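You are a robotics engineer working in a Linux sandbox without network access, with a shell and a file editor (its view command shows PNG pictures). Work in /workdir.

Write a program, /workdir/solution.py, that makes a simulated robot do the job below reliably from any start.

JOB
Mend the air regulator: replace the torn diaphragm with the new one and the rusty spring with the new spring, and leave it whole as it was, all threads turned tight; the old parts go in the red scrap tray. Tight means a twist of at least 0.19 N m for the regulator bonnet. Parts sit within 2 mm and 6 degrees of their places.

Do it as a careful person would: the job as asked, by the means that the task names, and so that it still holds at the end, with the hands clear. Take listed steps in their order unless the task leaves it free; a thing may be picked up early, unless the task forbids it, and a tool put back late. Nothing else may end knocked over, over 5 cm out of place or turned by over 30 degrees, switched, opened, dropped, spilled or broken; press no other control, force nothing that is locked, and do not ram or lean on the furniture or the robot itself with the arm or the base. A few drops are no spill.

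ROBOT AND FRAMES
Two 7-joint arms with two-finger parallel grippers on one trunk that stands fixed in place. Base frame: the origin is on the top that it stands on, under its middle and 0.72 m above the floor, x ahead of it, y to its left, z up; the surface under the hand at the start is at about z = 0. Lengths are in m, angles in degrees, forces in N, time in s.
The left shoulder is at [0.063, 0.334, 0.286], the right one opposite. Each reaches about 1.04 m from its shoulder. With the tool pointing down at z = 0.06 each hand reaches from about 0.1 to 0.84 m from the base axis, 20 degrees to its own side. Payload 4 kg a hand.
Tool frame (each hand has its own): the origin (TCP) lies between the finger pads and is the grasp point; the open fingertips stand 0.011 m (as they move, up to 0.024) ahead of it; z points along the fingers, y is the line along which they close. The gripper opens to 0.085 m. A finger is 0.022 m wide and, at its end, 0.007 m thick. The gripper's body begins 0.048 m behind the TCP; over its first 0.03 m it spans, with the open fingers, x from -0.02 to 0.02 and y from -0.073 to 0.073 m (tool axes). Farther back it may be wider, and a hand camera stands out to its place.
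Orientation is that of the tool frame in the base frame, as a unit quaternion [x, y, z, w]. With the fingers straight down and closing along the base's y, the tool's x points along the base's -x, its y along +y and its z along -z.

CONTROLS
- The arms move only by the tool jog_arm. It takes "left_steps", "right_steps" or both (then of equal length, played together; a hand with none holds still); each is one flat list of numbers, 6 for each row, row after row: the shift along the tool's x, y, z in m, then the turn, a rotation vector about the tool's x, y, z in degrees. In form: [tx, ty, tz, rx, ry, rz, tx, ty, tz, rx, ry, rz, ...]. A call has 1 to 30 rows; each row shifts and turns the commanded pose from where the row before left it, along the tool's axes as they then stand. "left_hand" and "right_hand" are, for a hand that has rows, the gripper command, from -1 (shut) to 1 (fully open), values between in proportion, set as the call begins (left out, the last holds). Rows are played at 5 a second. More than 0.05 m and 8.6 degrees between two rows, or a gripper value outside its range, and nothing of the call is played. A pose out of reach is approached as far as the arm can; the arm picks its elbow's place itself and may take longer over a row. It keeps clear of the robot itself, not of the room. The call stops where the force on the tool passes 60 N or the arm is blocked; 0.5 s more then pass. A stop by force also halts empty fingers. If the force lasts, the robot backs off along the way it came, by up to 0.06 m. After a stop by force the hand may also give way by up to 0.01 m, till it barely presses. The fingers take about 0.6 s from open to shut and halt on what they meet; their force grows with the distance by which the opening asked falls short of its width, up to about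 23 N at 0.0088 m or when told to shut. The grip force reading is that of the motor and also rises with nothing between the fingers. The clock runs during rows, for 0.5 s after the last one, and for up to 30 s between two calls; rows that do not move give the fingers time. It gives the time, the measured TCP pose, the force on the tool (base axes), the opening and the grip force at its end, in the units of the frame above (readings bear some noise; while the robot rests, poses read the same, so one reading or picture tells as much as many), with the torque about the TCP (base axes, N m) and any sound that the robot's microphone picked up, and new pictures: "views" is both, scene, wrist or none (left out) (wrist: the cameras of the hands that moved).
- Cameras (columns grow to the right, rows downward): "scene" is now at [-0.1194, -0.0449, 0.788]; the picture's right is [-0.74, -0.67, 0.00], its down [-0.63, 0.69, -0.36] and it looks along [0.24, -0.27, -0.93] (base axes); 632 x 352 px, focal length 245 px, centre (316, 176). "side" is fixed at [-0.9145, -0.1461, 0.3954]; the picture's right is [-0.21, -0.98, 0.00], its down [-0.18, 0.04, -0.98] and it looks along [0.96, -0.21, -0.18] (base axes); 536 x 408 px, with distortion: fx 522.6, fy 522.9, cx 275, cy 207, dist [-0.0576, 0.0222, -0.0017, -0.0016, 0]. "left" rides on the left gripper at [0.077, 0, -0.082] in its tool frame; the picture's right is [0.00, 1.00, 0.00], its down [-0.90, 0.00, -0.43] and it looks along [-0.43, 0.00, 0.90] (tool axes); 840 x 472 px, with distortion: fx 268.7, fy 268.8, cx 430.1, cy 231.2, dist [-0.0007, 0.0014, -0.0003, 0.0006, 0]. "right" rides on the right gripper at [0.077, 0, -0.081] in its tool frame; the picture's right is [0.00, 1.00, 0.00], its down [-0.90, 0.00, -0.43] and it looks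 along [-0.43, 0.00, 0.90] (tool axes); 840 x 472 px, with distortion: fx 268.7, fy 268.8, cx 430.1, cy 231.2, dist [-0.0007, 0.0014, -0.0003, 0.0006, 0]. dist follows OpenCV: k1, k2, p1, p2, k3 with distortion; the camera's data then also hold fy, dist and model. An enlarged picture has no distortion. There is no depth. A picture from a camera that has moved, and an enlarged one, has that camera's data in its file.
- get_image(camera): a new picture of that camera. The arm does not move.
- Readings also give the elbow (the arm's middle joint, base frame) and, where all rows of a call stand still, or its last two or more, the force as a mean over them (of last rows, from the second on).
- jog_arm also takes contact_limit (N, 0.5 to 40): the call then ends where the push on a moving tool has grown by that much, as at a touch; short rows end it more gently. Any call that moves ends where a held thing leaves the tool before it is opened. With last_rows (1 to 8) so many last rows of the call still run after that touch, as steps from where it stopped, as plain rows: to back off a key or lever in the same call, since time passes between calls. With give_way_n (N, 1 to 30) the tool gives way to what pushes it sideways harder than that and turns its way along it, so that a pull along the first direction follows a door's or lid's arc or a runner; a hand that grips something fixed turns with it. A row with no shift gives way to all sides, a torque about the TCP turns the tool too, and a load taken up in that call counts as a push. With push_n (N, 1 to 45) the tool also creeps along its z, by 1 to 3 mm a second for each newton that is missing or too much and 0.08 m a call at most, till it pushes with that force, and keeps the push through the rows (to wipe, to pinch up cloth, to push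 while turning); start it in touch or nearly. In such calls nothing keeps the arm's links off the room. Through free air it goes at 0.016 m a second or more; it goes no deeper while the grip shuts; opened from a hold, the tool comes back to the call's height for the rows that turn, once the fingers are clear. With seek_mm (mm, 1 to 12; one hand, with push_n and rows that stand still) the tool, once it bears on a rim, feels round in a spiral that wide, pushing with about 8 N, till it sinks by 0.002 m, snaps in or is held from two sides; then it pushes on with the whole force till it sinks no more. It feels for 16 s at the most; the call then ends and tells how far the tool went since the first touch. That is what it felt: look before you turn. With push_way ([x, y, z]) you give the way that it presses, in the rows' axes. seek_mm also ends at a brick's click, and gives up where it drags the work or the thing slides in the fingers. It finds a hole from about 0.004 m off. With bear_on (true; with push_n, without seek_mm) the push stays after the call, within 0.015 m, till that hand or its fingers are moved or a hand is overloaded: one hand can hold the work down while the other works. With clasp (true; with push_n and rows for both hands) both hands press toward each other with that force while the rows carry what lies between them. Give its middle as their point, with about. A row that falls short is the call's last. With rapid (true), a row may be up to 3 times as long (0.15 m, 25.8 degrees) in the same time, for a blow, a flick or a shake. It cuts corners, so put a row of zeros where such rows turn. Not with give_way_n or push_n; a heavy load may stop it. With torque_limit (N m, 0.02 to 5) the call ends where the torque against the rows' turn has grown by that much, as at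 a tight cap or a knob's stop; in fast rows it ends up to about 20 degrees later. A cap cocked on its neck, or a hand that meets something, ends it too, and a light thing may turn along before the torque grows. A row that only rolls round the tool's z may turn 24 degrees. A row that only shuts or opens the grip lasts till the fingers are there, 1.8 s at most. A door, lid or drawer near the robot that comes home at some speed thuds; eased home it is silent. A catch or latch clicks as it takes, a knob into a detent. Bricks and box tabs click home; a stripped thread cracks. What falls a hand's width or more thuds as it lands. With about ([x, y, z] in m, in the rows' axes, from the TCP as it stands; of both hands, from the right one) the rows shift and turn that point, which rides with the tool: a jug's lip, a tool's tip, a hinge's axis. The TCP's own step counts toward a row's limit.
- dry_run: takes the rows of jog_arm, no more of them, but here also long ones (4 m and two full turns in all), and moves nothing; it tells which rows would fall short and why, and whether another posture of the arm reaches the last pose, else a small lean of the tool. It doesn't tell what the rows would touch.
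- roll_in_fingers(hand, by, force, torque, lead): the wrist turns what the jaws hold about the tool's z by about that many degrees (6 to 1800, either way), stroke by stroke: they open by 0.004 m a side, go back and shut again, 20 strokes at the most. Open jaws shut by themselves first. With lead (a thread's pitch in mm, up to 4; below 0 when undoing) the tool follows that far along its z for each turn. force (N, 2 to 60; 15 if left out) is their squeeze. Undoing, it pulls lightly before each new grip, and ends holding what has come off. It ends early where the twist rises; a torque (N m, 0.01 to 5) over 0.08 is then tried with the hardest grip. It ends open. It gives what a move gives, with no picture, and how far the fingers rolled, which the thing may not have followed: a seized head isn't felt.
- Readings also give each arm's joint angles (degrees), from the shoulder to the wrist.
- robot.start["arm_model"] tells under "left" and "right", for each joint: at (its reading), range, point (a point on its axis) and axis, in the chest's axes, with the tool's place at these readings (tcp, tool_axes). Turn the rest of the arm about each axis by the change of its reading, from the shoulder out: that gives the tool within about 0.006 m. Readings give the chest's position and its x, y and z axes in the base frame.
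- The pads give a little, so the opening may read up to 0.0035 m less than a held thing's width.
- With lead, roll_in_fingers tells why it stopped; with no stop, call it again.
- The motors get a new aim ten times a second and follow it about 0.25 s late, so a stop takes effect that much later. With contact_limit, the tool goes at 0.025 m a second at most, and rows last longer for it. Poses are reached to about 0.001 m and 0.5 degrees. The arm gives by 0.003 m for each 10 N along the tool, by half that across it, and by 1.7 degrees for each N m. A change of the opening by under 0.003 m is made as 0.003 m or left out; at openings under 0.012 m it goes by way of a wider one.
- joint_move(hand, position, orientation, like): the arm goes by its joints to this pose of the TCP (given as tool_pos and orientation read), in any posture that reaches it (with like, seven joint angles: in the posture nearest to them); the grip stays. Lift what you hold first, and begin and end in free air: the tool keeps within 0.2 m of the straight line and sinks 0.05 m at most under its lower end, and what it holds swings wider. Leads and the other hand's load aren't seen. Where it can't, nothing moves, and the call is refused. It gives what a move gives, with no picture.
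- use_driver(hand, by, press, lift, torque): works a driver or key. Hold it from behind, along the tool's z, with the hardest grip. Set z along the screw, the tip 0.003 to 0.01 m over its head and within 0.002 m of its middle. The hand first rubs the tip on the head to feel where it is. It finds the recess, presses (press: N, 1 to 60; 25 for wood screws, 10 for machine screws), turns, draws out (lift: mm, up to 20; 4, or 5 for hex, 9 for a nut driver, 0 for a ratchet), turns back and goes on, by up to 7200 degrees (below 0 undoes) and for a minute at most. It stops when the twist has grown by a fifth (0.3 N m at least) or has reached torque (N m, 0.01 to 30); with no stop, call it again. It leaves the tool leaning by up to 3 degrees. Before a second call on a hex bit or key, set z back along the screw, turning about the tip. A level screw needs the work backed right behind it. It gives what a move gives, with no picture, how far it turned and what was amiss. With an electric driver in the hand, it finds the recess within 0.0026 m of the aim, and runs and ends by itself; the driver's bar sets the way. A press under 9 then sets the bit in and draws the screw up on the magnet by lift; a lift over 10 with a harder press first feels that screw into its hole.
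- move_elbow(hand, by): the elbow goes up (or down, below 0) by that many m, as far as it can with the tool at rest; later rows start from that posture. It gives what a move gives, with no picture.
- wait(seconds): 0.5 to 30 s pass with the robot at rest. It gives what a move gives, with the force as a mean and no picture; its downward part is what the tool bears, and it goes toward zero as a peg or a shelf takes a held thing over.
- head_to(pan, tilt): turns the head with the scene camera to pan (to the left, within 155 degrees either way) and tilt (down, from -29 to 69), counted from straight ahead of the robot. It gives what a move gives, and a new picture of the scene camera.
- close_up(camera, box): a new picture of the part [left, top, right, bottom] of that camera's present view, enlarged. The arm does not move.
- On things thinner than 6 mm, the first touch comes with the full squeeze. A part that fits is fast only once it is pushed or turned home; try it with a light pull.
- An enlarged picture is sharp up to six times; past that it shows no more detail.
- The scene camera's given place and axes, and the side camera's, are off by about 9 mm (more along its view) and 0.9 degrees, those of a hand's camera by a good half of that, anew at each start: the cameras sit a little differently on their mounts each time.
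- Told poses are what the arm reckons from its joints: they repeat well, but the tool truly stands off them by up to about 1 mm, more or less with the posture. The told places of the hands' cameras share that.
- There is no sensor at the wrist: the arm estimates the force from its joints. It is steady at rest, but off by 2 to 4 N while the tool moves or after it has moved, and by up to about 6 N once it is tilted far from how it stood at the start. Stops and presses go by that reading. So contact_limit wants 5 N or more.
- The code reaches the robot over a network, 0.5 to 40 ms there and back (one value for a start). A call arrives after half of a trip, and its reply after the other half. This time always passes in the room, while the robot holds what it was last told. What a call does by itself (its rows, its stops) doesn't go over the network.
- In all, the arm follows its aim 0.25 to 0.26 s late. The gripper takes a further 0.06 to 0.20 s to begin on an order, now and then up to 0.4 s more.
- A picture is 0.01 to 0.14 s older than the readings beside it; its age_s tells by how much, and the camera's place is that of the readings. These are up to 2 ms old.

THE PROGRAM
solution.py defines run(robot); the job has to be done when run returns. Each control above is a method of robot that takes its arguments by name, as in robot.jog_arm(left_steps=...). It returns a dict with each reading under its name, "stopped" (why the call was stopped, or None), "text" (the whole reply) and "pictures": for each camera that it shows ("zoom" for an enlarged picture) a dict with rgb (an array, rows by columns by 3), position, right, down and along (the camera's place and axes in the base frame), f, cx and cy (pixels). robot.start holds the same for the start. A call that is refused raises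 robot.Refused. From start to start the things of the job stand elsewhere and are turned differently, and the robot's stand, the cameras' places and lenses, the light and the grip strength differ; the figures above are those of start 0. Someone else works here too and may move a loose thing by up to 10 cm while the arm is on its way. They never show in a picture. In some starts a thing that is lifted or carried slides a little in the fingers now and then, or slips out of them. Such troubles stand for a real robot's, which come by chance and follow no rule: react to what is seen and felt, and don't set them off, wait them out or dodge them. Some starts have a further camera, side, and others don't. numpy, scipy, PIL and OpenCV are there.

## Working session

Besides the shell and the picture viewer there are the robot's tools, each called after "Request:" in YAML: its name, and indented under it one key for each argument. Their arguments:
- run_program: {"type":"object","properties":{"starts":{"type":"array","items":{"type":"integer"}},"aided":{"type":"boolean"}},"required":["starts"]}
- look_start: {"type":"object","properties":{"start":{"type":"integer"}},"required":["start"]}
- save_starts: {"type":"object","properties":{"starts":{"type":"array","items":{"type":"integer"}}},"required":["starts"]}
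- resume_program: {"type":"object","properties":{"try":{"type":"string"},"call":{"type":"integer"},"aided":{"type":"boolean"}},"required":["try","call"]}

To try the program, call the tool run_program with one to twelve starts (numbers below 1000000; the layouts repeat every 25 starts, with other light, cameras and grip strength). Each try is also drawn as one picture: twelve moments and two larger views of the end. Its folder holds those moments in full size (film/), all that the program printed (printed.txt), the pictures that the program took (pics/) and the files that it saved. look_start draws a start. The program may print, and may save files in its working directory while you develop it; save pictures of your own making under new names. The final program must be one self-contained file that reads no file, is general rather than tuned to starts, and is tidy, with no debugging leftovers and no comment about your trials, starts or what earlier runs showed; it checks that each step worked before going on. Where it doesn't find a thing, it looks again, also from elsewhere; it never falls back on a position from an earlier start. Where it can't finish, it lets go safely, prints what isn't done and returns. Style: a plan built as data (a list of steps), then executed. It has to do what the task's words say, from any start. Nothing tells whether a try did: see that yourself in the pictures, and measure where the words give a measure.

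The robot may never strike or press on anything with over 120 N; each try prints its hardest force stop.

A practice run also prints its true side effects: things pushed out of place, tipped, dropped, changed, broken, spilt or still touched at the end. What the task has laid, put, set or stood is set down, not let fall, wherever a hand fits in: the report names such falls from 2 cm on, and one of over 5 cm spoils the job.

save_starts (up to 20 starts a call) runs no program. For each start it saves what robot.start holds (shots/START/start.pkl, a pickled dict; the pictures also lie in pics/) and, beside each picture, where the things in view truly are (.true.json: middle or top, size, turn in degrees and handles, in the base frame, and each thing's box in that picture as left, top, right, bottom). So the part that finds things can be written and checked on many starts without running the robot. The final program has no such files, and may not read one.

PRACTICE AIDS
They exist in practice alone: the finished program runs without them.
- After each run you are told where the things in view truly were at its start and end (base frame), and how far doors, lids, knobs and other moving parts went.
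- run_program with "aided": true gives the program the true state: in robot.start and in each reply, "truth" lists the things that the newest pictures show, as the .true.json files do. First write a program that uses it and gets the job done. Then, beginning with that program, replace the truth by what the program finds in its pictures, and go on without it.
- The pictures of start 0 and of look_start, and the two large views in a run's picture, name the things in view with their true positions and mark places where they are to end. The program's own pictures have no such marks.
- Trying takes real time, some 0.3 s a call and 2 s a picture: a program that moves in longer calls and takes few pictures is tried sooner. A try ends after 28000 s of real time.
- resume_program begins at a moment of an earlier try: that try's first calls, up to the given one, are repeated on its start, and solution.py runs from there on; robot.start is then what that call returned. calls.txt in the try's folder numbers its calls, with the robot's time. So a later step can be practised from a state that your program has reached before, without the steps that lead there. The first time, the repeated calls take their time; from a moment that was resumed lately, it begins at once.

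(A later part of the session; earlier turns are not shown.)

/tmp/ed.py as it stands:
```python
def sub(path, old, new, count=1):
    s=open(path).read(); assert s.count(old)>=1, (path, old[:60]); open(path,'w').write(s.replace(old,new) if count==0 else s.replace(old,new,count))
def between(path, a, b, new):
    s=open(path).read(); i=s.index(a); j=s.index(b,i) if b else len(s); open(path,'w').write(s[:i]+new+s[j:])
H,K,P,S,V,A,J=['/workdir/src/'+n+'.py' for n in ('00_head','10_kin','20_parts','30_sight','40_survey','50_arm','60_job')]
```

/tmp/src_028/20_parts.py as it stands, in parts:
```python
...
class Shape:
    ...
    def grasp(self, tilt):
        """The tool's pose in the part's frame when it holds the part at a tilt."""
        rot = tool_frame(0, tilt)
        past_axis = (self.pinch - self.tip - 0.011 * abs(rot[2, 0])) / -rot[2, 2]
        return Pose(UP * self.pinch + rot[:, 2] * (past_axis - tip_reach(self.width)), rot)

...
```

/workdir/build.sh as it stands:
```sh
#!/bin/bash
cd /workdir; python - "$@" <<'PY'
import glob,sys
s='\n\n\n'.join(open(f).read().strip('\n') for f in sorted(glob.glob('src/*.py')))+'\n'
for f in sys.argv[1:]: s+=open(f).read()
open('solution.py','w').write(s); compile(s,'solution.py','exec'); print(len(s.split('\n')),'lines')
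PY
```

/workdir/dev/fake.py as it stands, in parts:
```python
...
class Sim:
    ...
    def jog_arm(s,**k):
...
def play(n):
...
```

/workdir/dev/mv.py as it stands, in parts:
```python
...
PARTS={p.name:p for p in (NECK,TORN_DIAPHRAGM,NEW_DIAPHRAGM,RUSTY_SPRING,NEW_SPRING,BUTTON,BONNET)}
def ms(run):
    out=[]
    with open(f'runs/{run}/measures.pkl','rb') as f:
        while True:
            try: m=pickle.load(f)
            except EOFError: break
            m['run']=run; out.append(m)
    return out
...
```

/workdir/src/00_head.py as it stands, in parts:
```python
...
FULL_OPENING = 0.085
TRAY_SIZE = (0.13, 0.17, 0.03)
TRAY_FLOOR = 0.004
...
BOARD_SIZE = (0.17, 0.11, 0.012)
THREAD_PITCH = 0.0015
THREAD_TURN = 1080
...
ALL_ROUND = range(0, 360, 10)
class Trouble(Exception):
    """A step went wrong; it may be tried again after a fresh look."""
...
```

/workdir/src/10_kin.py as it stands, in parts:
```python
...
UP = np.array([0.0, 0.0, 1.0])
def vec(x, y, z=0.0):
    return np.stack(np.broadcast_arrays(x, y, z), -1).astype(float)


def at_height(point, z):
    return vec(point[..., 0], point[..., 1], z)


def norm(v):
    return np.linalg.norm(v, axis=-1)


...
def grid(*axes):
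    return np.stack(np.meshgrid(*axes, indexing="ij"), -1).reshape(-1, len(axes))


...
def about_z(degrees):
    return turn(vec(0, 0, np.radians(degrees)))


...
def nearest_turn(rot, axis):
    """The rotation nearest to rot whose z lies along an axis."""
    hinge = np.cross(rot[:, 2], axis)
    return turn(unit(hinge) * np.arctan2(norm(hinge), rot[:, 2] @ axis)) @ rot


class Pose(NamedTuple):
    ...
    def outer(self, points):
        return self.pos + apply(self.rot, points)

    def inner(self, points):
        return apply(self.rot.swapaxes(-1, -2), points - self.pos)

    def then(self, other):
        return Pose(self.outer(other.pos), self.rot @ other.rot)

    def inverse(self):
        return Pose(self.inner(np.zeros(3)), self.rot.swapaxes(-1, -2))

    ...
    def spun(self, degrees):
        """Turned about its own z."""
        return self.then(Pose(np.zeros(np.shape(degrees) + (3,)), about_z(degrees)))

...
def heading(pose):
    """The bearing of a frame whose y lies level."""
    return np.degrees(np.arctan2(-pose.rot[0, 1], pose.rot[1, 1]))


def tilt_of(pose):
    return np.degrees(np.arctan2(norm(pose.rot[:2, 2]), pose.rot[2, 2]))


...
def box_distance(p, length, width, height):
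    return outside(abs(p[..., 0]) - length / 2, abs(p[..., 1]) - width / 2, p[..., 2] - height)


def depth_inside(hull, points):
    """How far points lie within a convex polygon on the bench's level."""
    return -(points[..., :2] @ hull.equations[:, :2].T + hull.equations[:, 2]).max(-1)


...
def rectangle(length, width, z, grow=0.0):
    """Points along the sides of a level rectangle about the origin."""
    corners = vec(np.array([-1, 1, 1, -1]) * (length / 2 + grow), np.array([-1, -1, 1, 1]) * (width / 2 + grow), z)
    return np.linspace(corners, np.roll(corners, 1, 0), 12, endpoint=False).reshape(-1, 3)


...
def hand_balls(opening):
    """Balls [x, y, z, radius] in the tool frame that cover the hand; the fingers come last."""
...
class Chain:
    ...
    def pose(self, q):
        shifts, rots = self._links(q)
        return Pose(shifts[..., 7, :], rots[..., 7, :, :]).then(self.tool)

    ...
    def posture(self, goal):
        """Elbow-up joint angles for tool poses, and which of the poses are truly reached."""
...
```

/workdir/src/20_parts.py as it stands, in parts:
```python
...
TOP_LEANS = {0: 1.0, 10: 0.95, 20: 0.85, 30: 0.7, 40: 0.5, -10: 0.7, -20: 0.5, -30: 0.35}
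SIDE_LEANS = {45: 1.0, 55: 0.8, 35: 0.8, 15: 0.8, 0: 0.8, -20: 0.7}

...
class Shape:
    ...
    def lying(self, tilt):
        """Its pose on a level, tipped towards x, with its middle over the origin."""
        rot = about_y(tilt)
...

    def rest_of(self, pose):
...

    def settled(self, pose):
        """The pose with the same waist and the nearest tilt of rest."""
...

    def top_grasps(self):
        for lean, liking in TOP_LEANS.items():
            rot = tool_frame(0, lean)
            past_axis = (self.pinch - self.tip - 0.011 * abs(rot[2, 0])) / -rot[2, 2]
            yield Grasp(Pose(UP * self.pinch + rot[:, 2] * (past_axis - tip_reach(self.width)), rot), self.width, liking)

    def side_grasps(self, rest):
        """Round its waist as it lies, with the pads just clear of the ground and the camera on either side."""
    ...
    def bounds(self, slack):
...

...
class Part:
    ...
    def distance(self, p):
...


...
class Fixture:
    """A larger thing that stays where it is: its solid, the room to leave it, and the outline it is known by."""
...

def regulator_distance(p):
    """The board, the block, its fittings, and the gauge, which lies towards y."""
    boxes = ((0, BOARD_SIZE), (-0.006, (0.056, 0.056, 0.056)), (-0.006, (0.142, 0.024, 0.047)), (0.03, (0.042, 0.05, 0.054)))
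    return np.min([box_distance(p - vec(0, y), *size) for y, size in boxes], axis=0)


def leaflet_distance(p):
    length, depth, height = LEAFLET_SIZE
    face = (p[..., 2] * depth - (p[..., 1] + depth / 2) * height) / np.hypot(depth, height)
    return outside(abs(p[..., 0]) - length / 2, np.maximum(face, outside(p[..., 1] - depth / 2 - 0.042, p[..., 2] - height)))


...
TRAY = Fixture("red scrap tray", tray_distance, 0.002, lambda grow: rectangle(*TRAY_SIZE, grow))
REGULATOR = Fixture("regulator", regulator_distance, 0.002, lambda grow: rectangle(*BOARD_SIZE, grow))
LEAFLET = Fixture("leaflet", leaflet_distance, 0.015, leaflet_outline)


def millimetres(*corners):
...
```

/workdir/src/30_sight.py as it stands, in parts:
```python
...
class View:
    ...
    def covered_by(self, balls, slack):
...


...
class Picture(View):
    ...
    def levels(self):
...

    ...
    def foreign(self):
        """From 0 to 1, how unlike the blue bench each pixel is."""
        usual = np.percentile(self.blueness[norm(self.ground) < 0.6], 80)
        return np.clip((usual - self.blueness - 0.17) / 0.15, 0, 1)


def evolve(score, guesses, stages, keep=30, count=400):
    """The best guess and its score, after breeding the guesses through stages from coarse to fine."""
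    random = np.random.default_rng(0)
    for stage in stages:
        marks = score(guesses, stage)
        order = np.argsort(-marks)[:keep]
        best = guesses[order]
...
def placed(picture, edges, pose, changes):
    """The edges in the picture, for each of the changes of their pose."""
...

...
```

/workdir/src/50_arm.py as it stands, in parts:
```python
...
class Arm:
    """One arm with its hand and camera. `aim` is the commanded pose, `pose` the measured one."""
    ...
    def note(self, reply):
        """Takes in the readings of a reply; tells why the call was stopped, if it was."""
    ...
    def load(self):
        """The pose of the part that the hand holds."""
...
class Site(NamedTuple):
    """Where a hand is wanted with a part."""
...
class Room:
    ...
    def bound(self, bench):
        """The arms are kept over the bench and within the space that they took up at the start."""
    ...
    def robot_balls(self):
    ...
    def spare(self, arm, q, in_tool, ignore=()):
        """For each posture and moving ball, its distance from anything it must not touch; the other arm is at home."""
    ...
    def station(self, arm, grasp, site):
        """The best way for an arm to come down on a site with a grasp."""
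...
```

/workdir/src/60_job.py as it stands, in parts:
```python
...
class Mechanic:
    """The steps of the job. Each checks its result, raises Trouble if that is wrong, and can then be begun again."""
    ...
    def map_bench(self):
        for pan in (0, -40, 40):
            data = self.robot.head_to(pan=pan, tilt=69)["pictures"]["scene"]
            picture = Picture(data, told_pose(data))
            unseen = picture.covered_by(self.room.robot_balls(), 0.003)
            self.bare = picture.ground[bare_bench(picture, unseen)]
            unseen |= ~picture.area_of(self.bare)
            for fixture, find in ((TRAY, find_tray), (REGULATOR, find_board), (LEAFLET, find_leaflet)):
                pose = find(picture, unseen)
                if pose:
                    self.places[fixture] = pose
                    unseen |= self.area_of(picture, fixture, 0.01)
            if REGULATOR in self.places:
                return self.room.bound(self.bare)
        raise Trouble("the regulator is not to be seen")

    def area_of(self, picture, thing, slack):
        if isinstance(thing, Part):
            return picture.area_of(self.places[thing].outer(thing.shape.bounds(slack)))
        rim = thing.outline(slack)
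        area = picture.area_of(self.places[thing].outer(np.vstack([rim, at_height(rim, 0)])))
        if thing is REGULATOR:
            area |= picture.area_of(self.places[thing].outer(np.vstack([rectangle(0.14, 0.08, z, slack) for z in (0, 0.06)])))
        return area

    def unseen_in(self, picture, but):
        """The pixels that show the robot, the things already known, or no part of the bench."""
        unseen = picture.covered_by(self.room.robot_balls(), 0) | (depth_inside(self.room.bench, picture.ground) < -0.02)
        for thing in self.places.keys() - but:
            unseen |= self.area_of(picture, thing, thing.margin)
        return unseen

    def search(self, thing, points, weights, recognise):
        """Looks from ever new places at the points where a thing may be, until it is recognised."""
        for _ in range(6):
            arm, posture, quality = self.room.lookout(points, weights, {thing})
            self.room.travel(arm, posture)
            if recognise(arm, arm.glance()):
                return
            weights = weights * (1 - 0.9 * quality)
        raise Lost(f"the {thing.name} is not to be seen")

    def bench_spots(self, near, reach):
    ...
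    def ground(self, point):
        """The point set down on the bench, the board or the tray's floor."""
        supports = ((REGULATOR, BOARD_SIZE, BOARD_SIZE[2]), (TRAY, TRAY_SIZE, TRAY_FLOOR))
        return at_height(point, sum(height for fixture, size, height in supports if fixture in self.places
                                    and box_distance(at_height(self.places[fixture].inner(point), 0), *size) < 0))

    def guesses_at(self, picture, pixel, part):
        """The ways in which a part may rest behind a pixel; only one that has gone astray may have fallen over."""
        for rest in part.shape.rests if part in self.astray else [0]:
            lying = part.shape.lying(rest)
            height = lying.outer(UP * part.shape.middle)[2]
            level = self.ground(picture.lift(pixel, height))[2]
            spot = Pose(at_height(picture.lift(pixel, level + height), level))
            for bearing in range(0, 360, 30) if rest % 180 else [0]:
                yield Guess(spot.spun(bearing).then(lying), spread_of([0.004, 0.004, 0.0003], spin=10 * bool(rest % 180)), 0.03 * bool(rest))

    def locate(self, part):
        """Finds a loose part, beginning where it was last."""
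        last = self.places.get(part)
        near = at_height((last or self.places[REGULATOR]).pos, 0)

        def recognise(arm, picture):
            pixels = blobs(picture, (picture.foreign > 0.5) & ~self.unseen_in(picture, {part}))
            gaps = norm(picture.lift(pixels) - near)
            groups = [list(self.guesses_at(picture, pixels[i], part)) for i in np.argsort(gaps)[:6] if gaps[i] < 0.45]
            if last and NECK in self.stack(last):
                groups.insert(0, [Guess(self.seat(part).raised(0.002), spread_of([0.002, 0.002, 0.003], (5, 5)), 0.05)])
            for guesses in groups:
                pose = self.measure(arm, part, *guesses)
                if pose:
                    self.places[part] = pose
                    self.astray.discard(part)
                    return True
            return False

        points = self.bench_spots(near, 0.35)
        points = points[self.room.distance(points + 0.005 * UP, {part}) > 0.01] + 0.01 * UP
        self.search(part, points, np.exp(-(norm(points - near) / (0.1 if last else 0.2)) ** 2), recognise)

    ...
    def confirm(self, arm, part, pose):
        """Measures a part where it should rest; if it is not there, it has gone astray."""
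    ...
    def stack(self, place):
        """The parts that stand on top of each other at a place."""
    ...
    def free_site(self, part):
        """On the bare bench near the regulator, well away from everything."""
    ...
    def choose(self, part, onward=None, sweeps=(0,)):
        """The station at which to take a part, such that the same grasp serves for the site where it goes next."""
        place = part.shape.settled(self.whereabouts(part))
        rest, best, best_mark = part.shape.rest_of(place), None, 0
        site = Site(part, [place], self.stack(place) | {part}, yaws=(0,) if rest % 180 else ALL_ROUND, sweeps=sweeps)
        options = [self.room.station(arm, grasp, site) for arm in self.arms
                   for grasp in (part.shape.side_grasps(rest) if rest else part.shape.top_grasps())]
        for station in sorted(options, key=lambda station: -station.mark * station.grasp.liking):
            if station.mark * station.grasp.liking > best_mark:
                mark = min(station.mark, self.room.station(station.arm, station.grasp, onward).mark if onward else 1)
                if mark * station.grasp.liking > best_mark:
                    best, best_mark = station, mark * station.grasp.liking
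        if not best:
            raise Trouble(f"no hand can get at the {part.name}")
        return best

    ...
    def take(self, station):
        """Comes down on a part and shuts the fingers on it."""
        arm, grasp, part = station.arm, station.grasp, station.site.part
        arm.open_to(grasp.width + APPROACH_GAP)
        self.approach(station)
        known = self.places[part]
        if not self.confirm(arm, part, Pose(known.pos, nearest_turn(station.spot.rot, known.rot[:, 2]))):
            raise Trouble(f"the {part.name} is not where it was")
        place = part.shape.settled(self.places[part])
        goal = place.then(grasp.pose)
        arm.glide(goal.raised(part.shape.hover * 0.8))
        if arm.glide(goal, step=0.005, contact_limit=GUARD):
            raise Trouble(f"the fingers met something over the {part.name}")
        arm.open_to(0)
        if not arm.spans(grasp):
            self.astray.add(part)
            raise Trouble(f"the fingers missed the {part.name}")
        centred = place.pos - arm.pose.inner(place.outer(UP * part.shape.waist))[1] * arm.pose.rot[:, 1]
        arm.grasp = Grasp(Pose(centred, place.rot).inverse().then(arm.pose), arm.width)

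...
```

View /tmp/m.png

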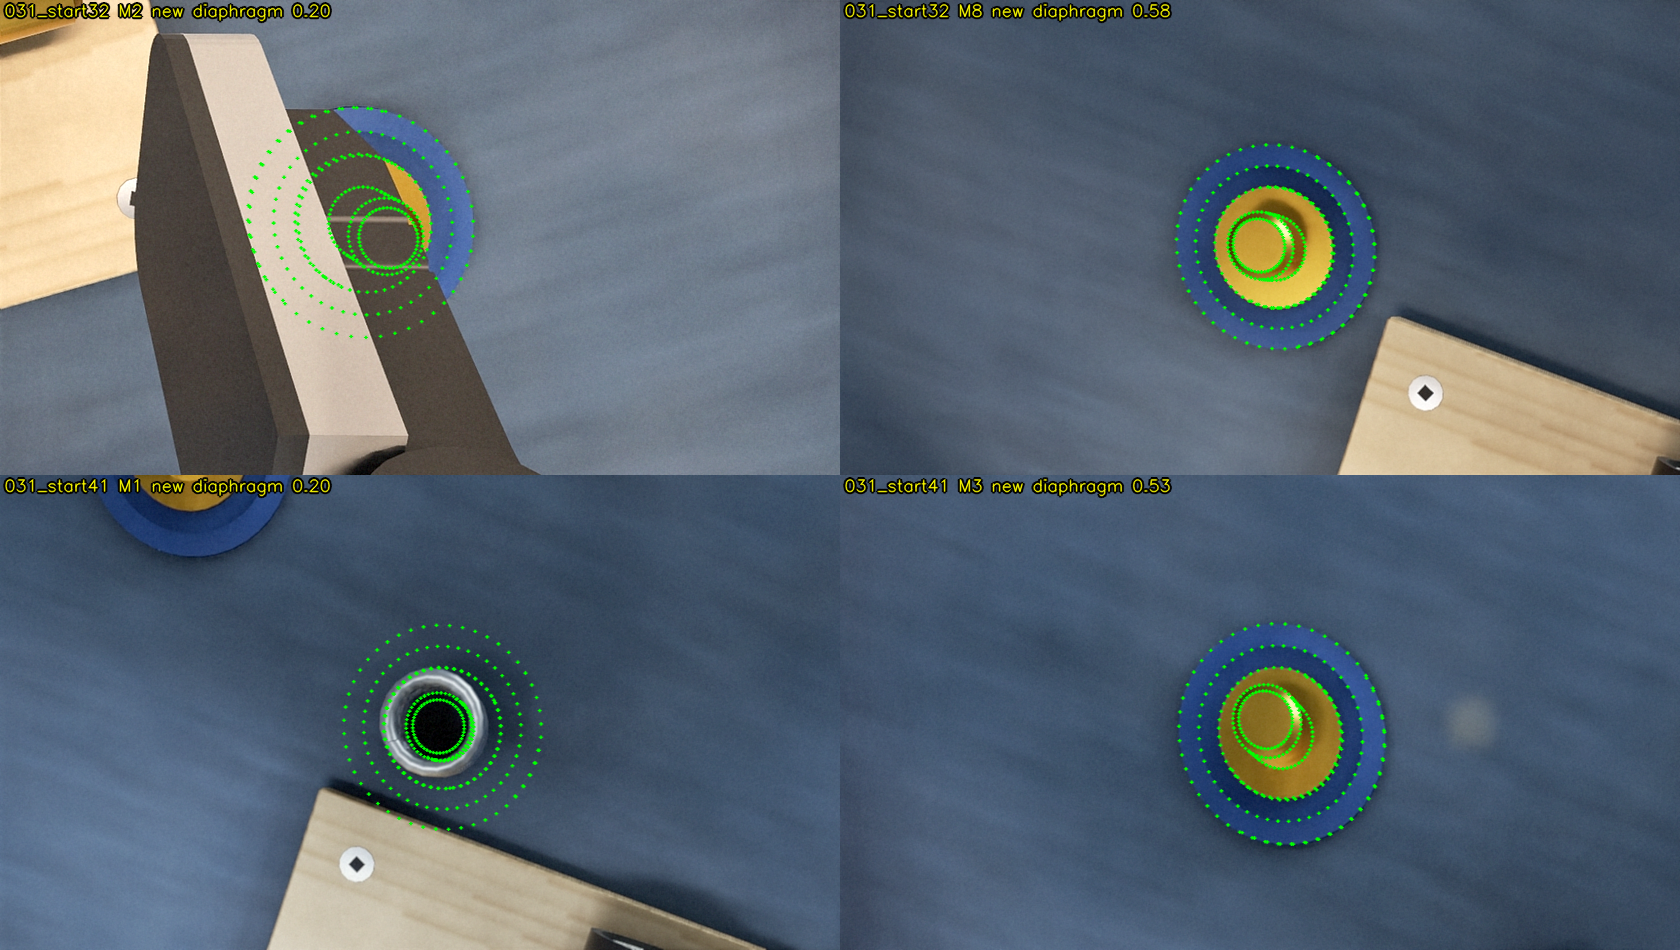

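```bash
cd /workdir && f() { sed 's/jog_a //; s/ T=\[[^]]*\]//; s/ q=\[[^]]*\]//; s/truth=.*//' | cut -c1-170; }; grep -A26 "bonnet sticks" runs/031_start42/printed.txt | grep -v AFTER | f | head -18
cat > dev/t_side.py <<'EOF'
# planning for fallen parts in the state of a logged glance
exec(open('/workdir/dev/mv.py').read().split("\nif __na"+"me__")[0])
THINGS={t.name:t for t in (*PARTS.values(),TRAY,REGULATOR,LEAFLET)}
def gs(run):
    out=[]
    with open(f'runs/{run}/glances.pkl','rb') as f:
        while True:
            try: out.append(pickle.load(f))
            except EOFError: return out
class Fake:
    def __init__(s,n): s.start=pickle.load(open(f'shots/{n%25}/start.pkl','rb'))
def mech_of(run,g):
    n=int(run.split('start')[1]); m=Mechanic(Fake(n)); m.places.update({THINGS[k]:Pose(*v) for k,v in g['places'].items()})
    b=vec(g['bench'][:,0],g['bench'][:,1]); m.room.bound(b); p=grid(np.arange(-.6,.7,.003),np.arange(-.8,.8,.003),[0]); m.bare=p[depth_inside(m.room.bench,p)>0]
    txt=open(f'runs/{run}/printed.txt').read().split('Done: choose where')[0]
    for a in m.arms:
        q=re.findall(r'joint %s .* q=(\[[^]]*\])'%a.hand[0],txt)
        if q: a.q=a.home=np.array(eval(q[-1]))
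    return m
if __name__=='__main__':
    run=sys.argv[1]; m=mech_of(run,gs(run)[-1]); M=ms(run)[int(sys.argv[2])]; part=PARTS[M['part']]; m.places[part]=Pose(*M['found'])
    place=part.shape.settled(m.places[part]); rest=part.shape.rest_of(place); site=Site(part,[place],{part},yaws=(0,) if rest%180 else ALL_ROUND); on=m.free_site(part)
    print(place.pos,heading(place),rest)
    for arm in m.arms:
        for g in part.shape.side_grasps(rest):
            s=m.room.station(arm,g,site); R=place.then(g.pose).rot; o=m.room.station(arm,g,on)
            sp=m.room.spare(arm,s.posture[None],hand_balls(.03))[0]
            print(arm.hand,f"lean {np.degrees(np.arctan2(-R[2,0],-R[2,2])):.0f} take {s.mark:.2f} spare {sp.min():.3f}@{sp.argmin()}/{len(sp)} q={s.posture.round()} onward {o.mark:.2f} tilt {tilt_of(o.spot):.0f}")
EOF
python dev/t_side.py 031_start38 16
```

```text
Trouble while trying to lay the bonnet aside: the regulator bonnet sticks.
  #113 208.5 l n1 {'left_hand': 0.045} p=[ 0.025  -0.1379  0.1196] yaw=40.1 tilt=10.2 F=[-0.7, 2.3, 0.9] w=0.0445 g=0.1
  #114 209.4 l n2 {} p=[ 0.0252 -0.1372  0.1345] yaw=40.1 tilt=10.2 F=[1.1, 3.4, -0.3] w=0.0445 g=0.2
  #115 210.3 l n2 {} p=[ 0.0256 -0.1384  0.1498] yaw=40.1 tilt=10.2 F=[1.4, 3.8, -1.5] w=0.0445 g=0.0
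  #116 211.2 l n2 {} p=[ 0.0254 -0.1372  0.1648] yaw=40.1 tilt=10.2 F=[1.6, 2.1, -1.9] w=0.0445 g=0.0
  #117 212.2 l n2 {} p=[ 0.0253 -0.1378  0.1801] yaw=40.1 tilt=10.2 F=[0.3, 3.7, -0.9] w=0.0445 g=0.1
  CHOOSE regulator bonnet left mark=1.00 lean=10 rest=0 cpu=0.8
  #118 213.8 l n1 {'left_hand': 0.042} p=[ 0.0253 -0.1377  0.1798] yaw=40.1 tilt=10.2 F=[0.2, 3.9, -1.0] w=0.0445 g=0.1
  #119 214.7 joint l n1 {} p=[ 0.0255 -0.1377  0.1919] yaw=40.1 tilt=10.2 F=[0.5, 5.0, 0.5] w=0.0445 g=0.1
  M13 regulator bonnet sup=0.51 ok  pos=[ 0.0242 -0.1383  0.062 ] tilt=0.2 moved=[ 0.3  0.3 -0. ] err=[-0.8 -0.4 -0. ] 
  #122 217.1 l n2 {} p=[ 0.0251 -0.1377  0.1767] yaw=40.1 tilt=10.2 F=[0.4, 4.6, 2.2] w=0.0445 g=0.1
  #123 220.0 l n12 {'contact_limit': 10} p=[ 0.0251 -0.1375  0.1196] yaw=40.1 tilt=10.2 F=[-0.1, 2.3, 1.4] w=0.0445 g=0.1
  #124 221.6 l n1 {'left_hand': -1.0} p=[ 0.0251 -0.1373  0.1194] yaw=40.1 tilt=10.2 F=[0.0, 2.6, 1.4] w=0.0344 g=42.7
  #125 223.4 l n6 {'contact_limit': 7} p=[ 0.0252 -0.1372  0.1312] yaw=40.1 tilt=10.2 F=[-0.7, 2.6, -2.0] w=0.0344 g=42.2
  #126 226.5 l n13 {} p=[ 0.0249 -0.1374  0.1919] yaw=40.1 tilt=10.2 F=[-0.8, 2.0, -1.3] w=0.0344 g=42.4
  M14 regulator bonnet HELD sup=0.43 ok {0: 0.43, 1: 0.38} pos=[ 0.024  -0.138   0.1341] tilt=0.2 moved=[ 0.1  0.1 -0. ] err=[-1.2 -0.1  0.1] 
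  #129 231.0 joint l n1 {} p=[ 0.0253 -0.1376  0.232 ] yaw=40.1 tilt=10.2 F=[0.2, 1.3, -1.7] w=0.0344 g=42.4
  #130 234.7 joint l n1 {} p=[-0.0032  0.1258  0.3359] yaw=12.0 tilt=30.7 F=[1.2, 1.2, -1.2] w=0.0344 g=42.7
[0.0957 0.1228 0.006 ] 79.49638430635459 57
left lean -45 take -9.00 spare -0.205@9/52 q=[ -19.   47.    0.  151. -106.   34. -110.] onward 0.74 tilt 0
left lean 45 take -9.00 spare -0.206@9/52 q=[ -19.   47.    0.  151. -106.   34.   70.] onward 0.86 tilt 0
left lean -55 take -9.00 spare -0.339@9/52 q=[ -37.   92.    0.  174. -134.   50.  -61.] onward 0.63 tilt 0
left lean 55 take -9.00 spare -0.339@9/52 q=[ -37.   92.    0.  175. -134.   50.  119.] onward 0.64 tilt 0
left lean -35 take -9.00 spare -0.044@9/52 q=[  11.   26.    0.  164. -128.   39. -144.] onward 0.75 tilt 0
left lean 35 take -9.00 spare -0.044@9/52 q=[  12.   26.    0.  164. -128.   39.   36.] onward 0.82 tilt 0
left lean -15 take -9.00 spare 0.014@18/52 q=[  65.   16.    0.  162. -138.   13.  173.] onward 0.64 tilt 0
left lean 15 take -9.00 spare 0.014@18/52 q=[  65.   16.    0.  162. -138.   13.   -7.] onward 0.51 tilt 0
left lean 0 take -0.35 spare 0.031@46/52 q=[ 79.  16.   0. 148.   0.  16.  22.] onward 0.26 tilt 57
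left lean -0 take -0.35 spare 0.031@43/52 q=[  79.   16.    0.  148.    0.   16. -158.] onward 0.24 tilt 57
left lean 20 take -0.10 spare -0.002@25/52 q=[ 87.  27.   0. 131.   7.  42.   8.] onward 0.25 tilt 57
left lean -20 take -0.62 spare 0.026@27/52 q=[  87.   27.    0.  131.    7.   42. -172.] onward 0.28 tilt 57
right lean -45 take -0.88 spare -0.054@17/52 q=[ 83.  72.   0.  40.  -3. 113. 176.] onward 0.85 tilt 0
right lean 45 take -0.06 spare -0.054@17/52 q=[ 83.  72.   0.  40.  -3. 113.  -4.] onward 0.84 tilt 0
right lean -55 take -1.46 spare -0.045@10/52 q=[ 83.  86.   0.  14.  -4. 134. 175.] onward 0.85 tilt 0
right lean 55 take -1.47 spare -0.045@10/52 q=[ 83.  87.   0.  14.  -4. 134.  -5.] onward 0.86 tilt 0
right lean -35 take -0.89 spare -0.057@17/52 q=[ 84.  62.   0.  56.  -2.  96. 176.] onward 0.82 tilt 0
right lean 35 take -2.83 spare -0.057@17/52 q=[84. 62.  0. 56. -2. 96. -4.] onward 0.83 tilt 0
right lean -15 take -0.86 spare -0.016@8/52 q=[ 84.  46.   0.  83.  -1.  65. 176.] onward 0.79 tilt 0
right lean 15 take -0.79 spare -0.016@8/52 q=[84. 46.  0. 83. -1. 66. -4.] onward 0.76 tilt 0
right lean 0 take -0.75 spare -0.029@16/52 q=[ 85.  37.   0. 101.   0.  42. 174.] onward 0.33 tilt 57
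right lean -0 take -1.43 spare -0.029@16/52 q=[ 85.  37.   0. 101.   0.  42.  -6.] onward 0.61 tilt 0
right lean 20 take -0.10 spare -0.002@25/52 q=[ 87.  30.   0. 123.  21.   7. 153.] onward 0.32 tilt 57
right lean -20 take -0.08 spare 0.026@31/52 q=[ 87.  30.   0. 123.  20.   7. -27.] onward 0.32 tilt 57
```

```bash
cd /workdir && cat > dev/t_mc0.py <<'EOF'
# record carry paths of the kinematic stand-in for Monte Carlo drop studies
exec(open('/workdir/dev/fake.py').read().split("if __na"+"me__=='__main__':\n    for n")[0])
import io,contextlib
REC={}
_sw=Arm.swing; CUR={}
_mi=Mechanic.__init__
def mi(s,r): _mi(s,r); CUR['m']=s
Mechanic.__init__=mi
def sw(s,q,goal=None):
    if s.held:
        m=CUR['m']; qs=np.linspace(s.q,q,int(abs(q-s.q).max()/19*2)+2); p=s.chain.pose(qs).then(s.grasp.pose.inverse()).pos
        REC.setdefault(CUR['n'],[]).append(dict(part=s.held.name,path=p,places={k.name:tuple(v) for k,v in m.places.items()},homes=[a.home for a in m.arms],bench=m.room.bench.points[m.room.bench.vertices]))
    return _sw(s,q,goal)
Arm.swing=sw
for n in range(25):
    CUR['n']=n; buf=io.StringIO()
    with contextlib.redirect_stdout(buf): play(n)
    print([l for l in buf.getvalue().split('\n') if l and '  left' not in l], f"carry {sum(len(r['path']) for r in REC[n])/2:.0f}s meanz {np.vstack([r['path'] for r in REC[n]])[:,2].mean():.2f}",flush=True)
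pickle.dump(REC,open('data/carry.pkl','wb'))
EOF
timeout 580 python dev/t_mc0.py 2>&1 | tail -26
```

```text
['0 l20:0.50 l10:0.98 l30:0.97 r30:0.45 l10:0.43 l10:0.99 l10:0.98 l20:0.98 l20:0.55 sim 449s swings 32 cpu 6'] carry 28s meanz 0.10
['1 l10:0.89 l20:0.96 r20:0.88 r10:0.79 l-0:0.92 l-0:0.98 l20:0.87 l-0:0.94 l10:0.98 sim 457s swings 35 cpu 9'] carry 34s meanz 0.11
['2 l20:0.50 l10:0.98 l20:0.92 l30:0.92 l10:0.97 l10:0.92 l10:0.82 l20:0.98 l20:0.55 sim 454s swings 37 cpu 8'] carry 52s meanz 0.12
['3 r-0:0.84 r-0:0.98 r10:0.98 r20:0.95 r20:0.87 r-0:0.97 r-0:0.97 r-0:0.98 r-0:1.00 sim 396s swings 26 cpu 7'] carry 22s meanz 0.10
['4 l10:0.92 l-0:0.97 r20:0.90 r10:0.79 l10:0.94 l-0:0.98 l-0:0.89 l10:0.88 l10:0.99 sim 448s swings 34 cpu 8'] carry 39s meanz 0.11
['5 l20:0.41 l10:0.98 l20:0.99 l30:0.94 l20:0.96 l10:0.98 l10:0.97 l20:0.98 l20:0.45 sim 426s swings 35 cpu 7'] carry 30s meanz 0.12
['6 l20:0.49 l10:0.98 l20:0.96 l30:0.93 l20:0.95 l10:0.95 l10:0.95 l20:0.98 l20:0.56 sim 437s swings 36 cpu 7'] carry 36s meanz 0.12
['7 r-0:0.94 r-0:0.96 l30:0.86 r30:0.91 r-0:0.96 r-0:0.99 r-0:0.98 r-0:0.97 r-0:1.00 sim 434s swings 30 cpu 7'] carry 32s meanz 0.10
['8 l10:0.94 l-0:0.99 r20:0.88 r10:0.79 l-0:0.94 l10:0.97 l-0:0.97 l10:0.93 l10:0.99 sim 432s swings 31 cpu 7'] carry 30s meanz 0.12
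['9 l20:0.83 l-0:0.96 l20:0.98 l30:0.95 l-0:0.97 l10:0.63 l-0:0.97 l20:0.97 l20:0.83 sim 429s swings 32 cpu 7'] carry 38s meanz 0.10
['10 l20:0.47 l10:0.98 l30:0.98 l40:0.94 l10:0.91 l10:0.96 l10:0.98 l20:0.98 l20:0.52 sim 421s swings 30 cpu 6'] carry 30s meanz 0.12
['11 l-0:0.88 l-0:0.98 l20:0.96 l30:0.95 l-0:0.97 l-0:0.99 l-0:0.95 l-0:0.98 l-0:0.99 sim 407s swings 30 cpu 6'] carry 26s meanz 0.10
['12 l-0:0.95 r20:0.80 r30:0.80 r20:0.66 r20:0.75 l-0:0.91 r20:0.89 l-0:0.91 l-0:1.00 sim 481s swings 40 cpu 9'] carry 52s meanz 0.12
['13 l20:0.57 l10:0.98 l10:0.91 l20:0.94 l10:0.93 l10:0.90 l10:0.91 l20:0.98 l20:0.62 sim 484s swings 41 cpu 10'] carry 67s meanz 0.11
['14 l20:0.50 l10:0.98 l20:0.92 l30:0.93 l20:0.93 l10:0.96 l10:0.88 l20:0.98 l20:0.55 sim 465s swings 42 cpu 10'] carry 57s meanz 0.11
['15 l20:0.50 l10:0.98 l10:0.98 l20:0.94 l20:0.95 l10:0.99 l10:0.98 l20:0.98 l20:0.55 sim 411s swings 29 cpu 6'] carry 26s meanz 0.12
['16 r-0:0.95 r-0:0.95 r20:0.97 l30:0.86 r-0:0.93 r-0:0.94 r-0:0.97 r-0:0.95 r-0:1.00 sim 472s swings 37 cpu 14'] carry 53s meanz 0.10
['17 l10:0.36 r20:0.78 r30:0.93 r30:0.76 r30:0.76 r40:0.45 r20:0.96 r20:0.95 l10:0.36 sim 443s swings 32 cpu 13'] carry 44s meanz 0.14
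['18 l20:0.79 l10:0.98 l30:0.95 r30:0.66 l-0:0.93 l20:0.89 l10:0.96 l-0:0.98 l20:0.92 sim 468s swings 39 cpu 13'] carry 38s meanz 0.11
['19 l10:0.89 l20:0.97 r20:0.88 r10:0.79 l-0:0.90 l-0:0.95 l20:0.87 l-0:0.95 l10:0.90 sim 467s swings 38 cpu 9'] carry 40s meanz 0.11
['20 l10:0.93 l-0:0.94 r20:0.88 r10:0.79 l-0:0.94 r20:0.75 l-0:0.95 l10:0.86 l10:0.98 sim 465s swings 38 cpu 9'] carry 31s meanz 0.11
['21 l-0:0.94 l10:0.98 l30:0.97 r30:0.81 l10:0.92 l-0:0.97 l10:0.92 l-0:0.98 l-0:1.00 sim 440s swings 35 cpu 7'] carry 34s meanz 0.10
['22 l10:0.91 l10:0.96 r10:0.90 r-0:0.84 l-0:0.94 l-0:0.88 l10:0.93 l-0:0.96 l10:0.97 sim 434s swings 30 cpu 8'] carry 25s meanz 0.10
['23 l20:0.51 l10:0.98 l30:0.96 l30:0.94 l10:0.85 l10:0.89 l10:0.82 l20:0.98 l20:0.56 sim 450s swings 35 cpu 7'] carry 41s meanz 0.12
['24 l20:0.50 l10:0.98 l20:0.96 l30:0.93 l30:0.99 l10:0.98 l10:0.96 l10:0.98 l20:0.55 sim 411s swings 26 cpu 6'] carry 26s meanz 0.11
```

```bash
cd /workdir && cat > dev/t_mc1.py <<'EOF'
exec(open('/workdir/dev/t_side.py').read().split("\nif __na"+"me__=='__main__':\n    run=")[0])
REC=pickle.load(open('data/carry.pkl','rb')); rng=np.random.default_rng(1)
def cases(per):
    for n in range(25):
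        m=Mechanic(Fake(n)); recs=[r for r in REC[n]]; w=np.array([len(r['path']) for r in recs],float); k=0
        while k<per:
            r=recs[rng.choice(len(recs),p=w/w.sum())]; part=PARTS[r['part']]
            m.places.clear(); m.places.update({THINGS[a]:Pose(*v) for a,v in r['places'].items()}); m.room.bound(vec(r['bench'][:,0],r['bench'][:,1]))
            for a,h in zip(m.arms,r['homes']): a.q=a.home=h
            p=m.ground(r['path'][rng.integers(len(r['path']))]+rng.normal(size=3)*.04); rest=rng.choice([t for t in part.shape.rests if t])
            bal=m.room.robot_balls()
            if m.room.distance(p+.015*UP)<part.shape.radius*.8 and p[2]==0 or m.room.distance(p+.03*UP)<min(.015,part.shape.radius*.8) or (norm(bal[:,:3]-p-.02*UP)-bal[:,3]).min()<part.shape.radius or depth_inside(m.room.bench,p)<0: continue
            k+=1; m.places[part]=Pose(p).spun(rng.uniform(0,360)).then(part.shape.lying(rest)); yield n,m,part,rest,p
def feas(m,part,rest,leans,rolls,yaws):
    global SIDE_LEANS
    SIDE_LEANS={l:1 for l in leans}; place=m.places[part]; w=place.outer(UP*part.shape.waist)
    spots=[Pose(w,about_z(y)).then(Pose(place.pos-w,place.rot)).spun(r) for r in rolls for y in yaws]
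    site=Site(part,spots,{part},yaws=(0,) if rest%180 else ALL_ROUND); best={}
    for arm in m.arms:
        for g,l in zip(part.shape.side_grasps(rest),np.repeat(leans,2)): best[l]=max(best.get(l,-9),m.room.station(arm,g,site).mark)
    return max(best.values())>0, max(v for l,v in best.items() if l>=35)>0
L0=[55,45,35,15,0,-20]; L1=[55,45,35,25,10,0,-10,-20,-35,-50]
V={'base':(L0,[0],[0]),'leans':(L1,[0],[0]),'roll':(L1,[-20,-10,0,10,20],[0]),'yaw':(L1,[0],[-25,0,25]),'both':(L1,[-20,-10,0,10,20],[-25,0,25])}
if __name__=='__main__':
  R=[]
  for n,m,part,rest,p in cases(8):
    R.append((p[2],[feas(m,part,rest,*v) for v in V.values()]))
  for z in (0,.004,.012):
    a=np.array([r[1] for r in R if abs(r[0]-z)<1e-4]); print(z,len(a),{k:a[:,i].mean(0).round(2).tolist() for i,k in enumerate(V)})
EOF
timeout 580 python dev/t_mc1.py
```

```text
Traceback (most recent call last):
  File "/workdir/dev/t_mc1.py", line 27, in <module>
    R.append((p[2],[feas(m,part,rest,*v) for v in V.values()]))
                    ~~~~^^^^^^^^^^^^^^^^
  File "/workdir/dev/t_mc1.py", line 20, in feas
    for g,l in zip(part.shape.side_grasps(rest),np.repeat(leans,2)): best[l]=max(best.get(l,-9),m.room.station(arm,g,site).mark)
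                                                                                                ~~~~~~~~~~~~~~^^^^^^^^^^^^
  File "src/50_arm.py", line 195, in station
    marks = np.where(marks > 0, marks * np.exp(-np.take(site.costs, which) - abs(postures - arm.q).max(1) / 1000), marks)
                                                ~~~~~~~^^^^^^^^^^^^^^^^^^^
IndexError: index 1 is out of bounds for axis 0 with size 1
```

```bash
cd /workdir && sed -i 's/site=Site(part,spots,{part},yaws/site=Site(part,spots,{part},[0]*len(spots),yaws/' dev/t_mc1.py && timeout 580 python dev/t_mc1.py
```

```text
0 162 {'base': [0.81, 0.53], 'leans': [0.83, 0.53], 'roll': [0.86, 0.6], 'yaw': [0.88, 0.61], 'both': [0.93, 0.72]}
0.004 13 {'base': [0.38, 0.15], 'leans': [0.46, 0.15], 'roll': [0.46, 0.23], 'yaw': [0.54, 0.23], 'both': [0.54, 0.23]}
0.012 25 {'base': [0.36, 0.24], 'leans': [0.36, 0.24], 'roll': [0.48, 0.28], 'yaw': [0.48, 0.32], 'both': [0.68, 0.48]}
```

```bash
cd /workdir && python - <<'PY'
exec(open('/tmp/ed.py').read())
sub(P,'SIDE_LEANS = {45: 1.0, 55: 0.8, 35: 0.8, 15: 0.8, 0: 0.8, -20: 0.7}','SIDE_LEANS = {45: 1.0, 55: 0.8, 35: 0.9, 25: 0.8, 10: 0.8, 0: 0.8, -15: 0.7, -30: 0.6, -45: 0.5}')
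sub(P,'    def top_grasps(self):','''    def nudged(self, pose, yaw, roll):
        """A lying pose turned a little about the waist and rolled, as the closing fingers would leave it."""
        waist = pose.outer(UP * self.waist)
        return Pose(waist, about_z(yaw)).then(Pose(pose.pos - waist, pose.rot)).spun(roll)

    def top_grasps(self):''')
between(P,'def regulator_distance(p):','def leaflet_distance','''def regulator_distance(p):
    return np.min([box_distance(p - vec(0, y), *size) for y, size in ((0, BOARD_SIZE), *REGULATOR_BOXES)], axis=0)


''')
sub(H,'THREAD_PITCH =','REGULATOR_BOXES = ((-0.006, (0.056, 0.056, 0.056)), (-0.006, (0.142, 0.024, 0.047)), (0.03, (0.042, 0.05, 0.054)))\nTHREAD_PITCH =')
sub(H,'REGULATOR_BOXES =','# The block, its fittings and the gauge: how far each lies along the board\'s y, and its size.\nREGULATOR_BOXES =')
sub(P,'LEAFLET = Fixture("leaflet", leaflet_distance, 0.015, leaflet_outline)\n','LEAFLET = Fixture("leaflet", leaflet_distance, 0.015, leaflet_outline)\nFLOORS = {REGULATOR: BOARD_SIZE, TRAY: (*TRAY_SIZE[:2], TRAY_FLOOR)}\n')
sub(S,'''        return np.clip((usual - self.blueness - 0.17) / 0.15, 0, 1)
''','''        return np.clip((usual - self.blueness - 0.17) / 0.15, 0, 1)

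    def odd_in(self, area):
        """The pixels of an area that have another hue than most of it, or are much darker."""
        if not area.any():
            return area
        step = self.levels - np.median(self.levels[area], axis=0)
        return area & ((norm(step - step.mean(2, keepdims=True)) > 0.15) | (step.mean(2) < -0.9))
''')
between(J,'    def area_of(self','    def search(self','''    def area_of(self, picture, thing, slack):
        if isinstance(thing, Part):
            return picture.area_of(self.places[thing].outer(thing.shape.bounds(slack)))
        rim = thing.outline(slack)
        return picture.area_of(self.places[thing].outer(np.vstack([rim, at_height(rim, 0)])))

    def fittings_in(self, picture, slack):
        return np.any([picture.area_of(self.places[REGULATOR].outer(vec(0, y) + np.vstack([rectangle(*size[:2], z, slack) for z in (0.012, size[2])])))
                       for y, size in REGULATOR_BOXES], axis=0)

    def unknown_in(self, picture, part):
        """The pixels on the bench, the board and the tray's floor that show something besides the things already placed."""
        covered = picture.covered_by(self.room.robot_balls(), 0) | self.fittings_in(picture, 0.001)
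        for thing in self.places.keys() - FLOORS.keys() - {part}:
            covered |= self.area_of(picture, thing, thing.margin)
        mask = (picture.foreign > 0.5) & (depth_inside(self.room.bench, picture.ground) > -0.02)
        for fixture in FLOORS.keys() & self.places.keys():
            mask &= ~self.area_of(picture, fixture, fixture.margin)
            if part in self.astray:
                mask |= picture.odd_in(picture.area_of(self.places[fixture].outer(rectangle(*FLOORS[fixture], -0.004))) & ~covered)
        return mask & ~covered

''')
sub(J,'''                    unseen |= self.area_of(picture, fixture, 0.01)
''','''                    unseen |= self.area_of(picture, fixture, 0.01) | (fixture is REGULATOR and self.fittings_in(picture, 0.02))
''')
between(J,'        supports = ((REGULATOR','    def guesses_at','''        return at_height(point, sum(size[2] for fixture, size in FLOORS.items() if fixture in self.places
                                    and box_distance(at_height(self.places[fixture].inner(point), 0), *size) < 0))

''')
sub(J,'(picture.foreign > 0.5) & ~self.unseen_in(picture, {part})','self.unknown_in(picture, part)')
sub(J,'spin=10 * bool(rest % 180)), 0.03 * bool(rest))','spin=10 * bool(rest % 180)), 0.04)')
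sub(J,'''        points = self.bench_spots(near, 0.35)
        points = points[self.room.distance(points + 0.005 * UP, {part}) > 0.01] + 0.01 * UP
''','''        points = self.bench_spots(near, 0.35) + 0.025 * UP
        points = points[self.room.distance(points, {part}) > 0.005]
''')
sub(J,'''        site = Site(part, [place], self.stack(place) | {part}, yaws=(0,) if rest % 180 else ALL_ROUND, sweeps=sweeps)
''','''        site = Site(part, [place], self.stack(place) | {part}, sweeps=sweeps)
        if rest % 180:
            nudges = grid((0, -15, 15), (0, -10, 10, -20, 20))
            site = site._replace(spots=[part.shape.nudged(place, *nudge) for nudge in nudges], costs=abs(nudges) @ (0.05, 0.025), yaws=(0,))
''')
sub(J,'''        known = self.places[part]
        if not self.confirm(arm, part, Pose(known.pos, nearest_turn(station.spot.rot, known.rot[:, 2]))):
            raise Trouble(f"the {part.name} is not where it was")
        place = part.shape.settled(self.places[part])
''','''        turned = part.shape.settled(self.places[part]).inverse().then(station.spot)
        if not self.confirm(arm, part, self.places[part]):
            raise Trouble(f"the {part.name} is not where it was")
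        place = part.shape.settled(self.places[part]).then(turned)
''')
PY
cat > dev/dropper.py <<'EOF'


# ======================= development only: lets parts fall on their way, to practise the recovery
DROP = dict(rng=None, armed=False)
_swing, _attempt = Arm.swing, attempt
def attempt(mechanic, words, step, *arguments):
    if DROP['rng'] is None: DROP['rng'] = np.random.default_rng(int(abs(mechanic.robot.start['pictures']['scene']['rgb'].sum())) + DROP_SEED)
    DROP['armed'] = bool(arguments) and step is not Mechanic.locate and DROP['rng'].random() < DROP_CHANCE
    return _attempt(mechanic, words, step, *arguments)
def _drop_swing(self, q, goal=None):
    rng = DROP['rng']
    if self.held and DROP['armed'] and (goal is not None or rng.random() < 0.5):
        DROP['armed'] = False; part = self.held
        _swing(self, self.q + (q - self.q) * rng.uniform(0.25, 1.0))
        j = lambda rows, **k: self.robot.jog_arm(**{f"{self.hand}_steps": np.ravel(rows).tolist()}, **{f"{self.hand}_{a}": b for a, b in k.items()})
        row = np.array([0, 0, 0, rng.uniform(-4, 4), rng.choice([-1, 1]) * rng.uniform(2, 5), 0])
        j([row] * 4); print(f"  DROP {part.name} from {self.load().pos}")
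        j([[0] * 6] * 3, hand=2 * (self.width + 0.02) / FULL_OPENING - 1)
        self.note(j([-row] * 4 + [[0] * 6], hand=-1))
    return _swing(self, q, goal)
Arm.swing = _drop_swing
DROP_CHANCE, DROP_SEED = 0.5, 0
EOF
sed -i 's/^def _draw_placeholder//' dev/logger.py; ./build.sh dev/logger.py dev/dropper.py && timeout 200 python dev/fake.py 3 | tail -1
```

```text
1718 lines
3 r-0:0.84 r-0:0.98 r10:0.98 r20:0.95 r20:0.87 r-0:0.97 r-0:0.97 r-0:0.98 r-0:1.00 sim 398s swings 26 cpu 7
```

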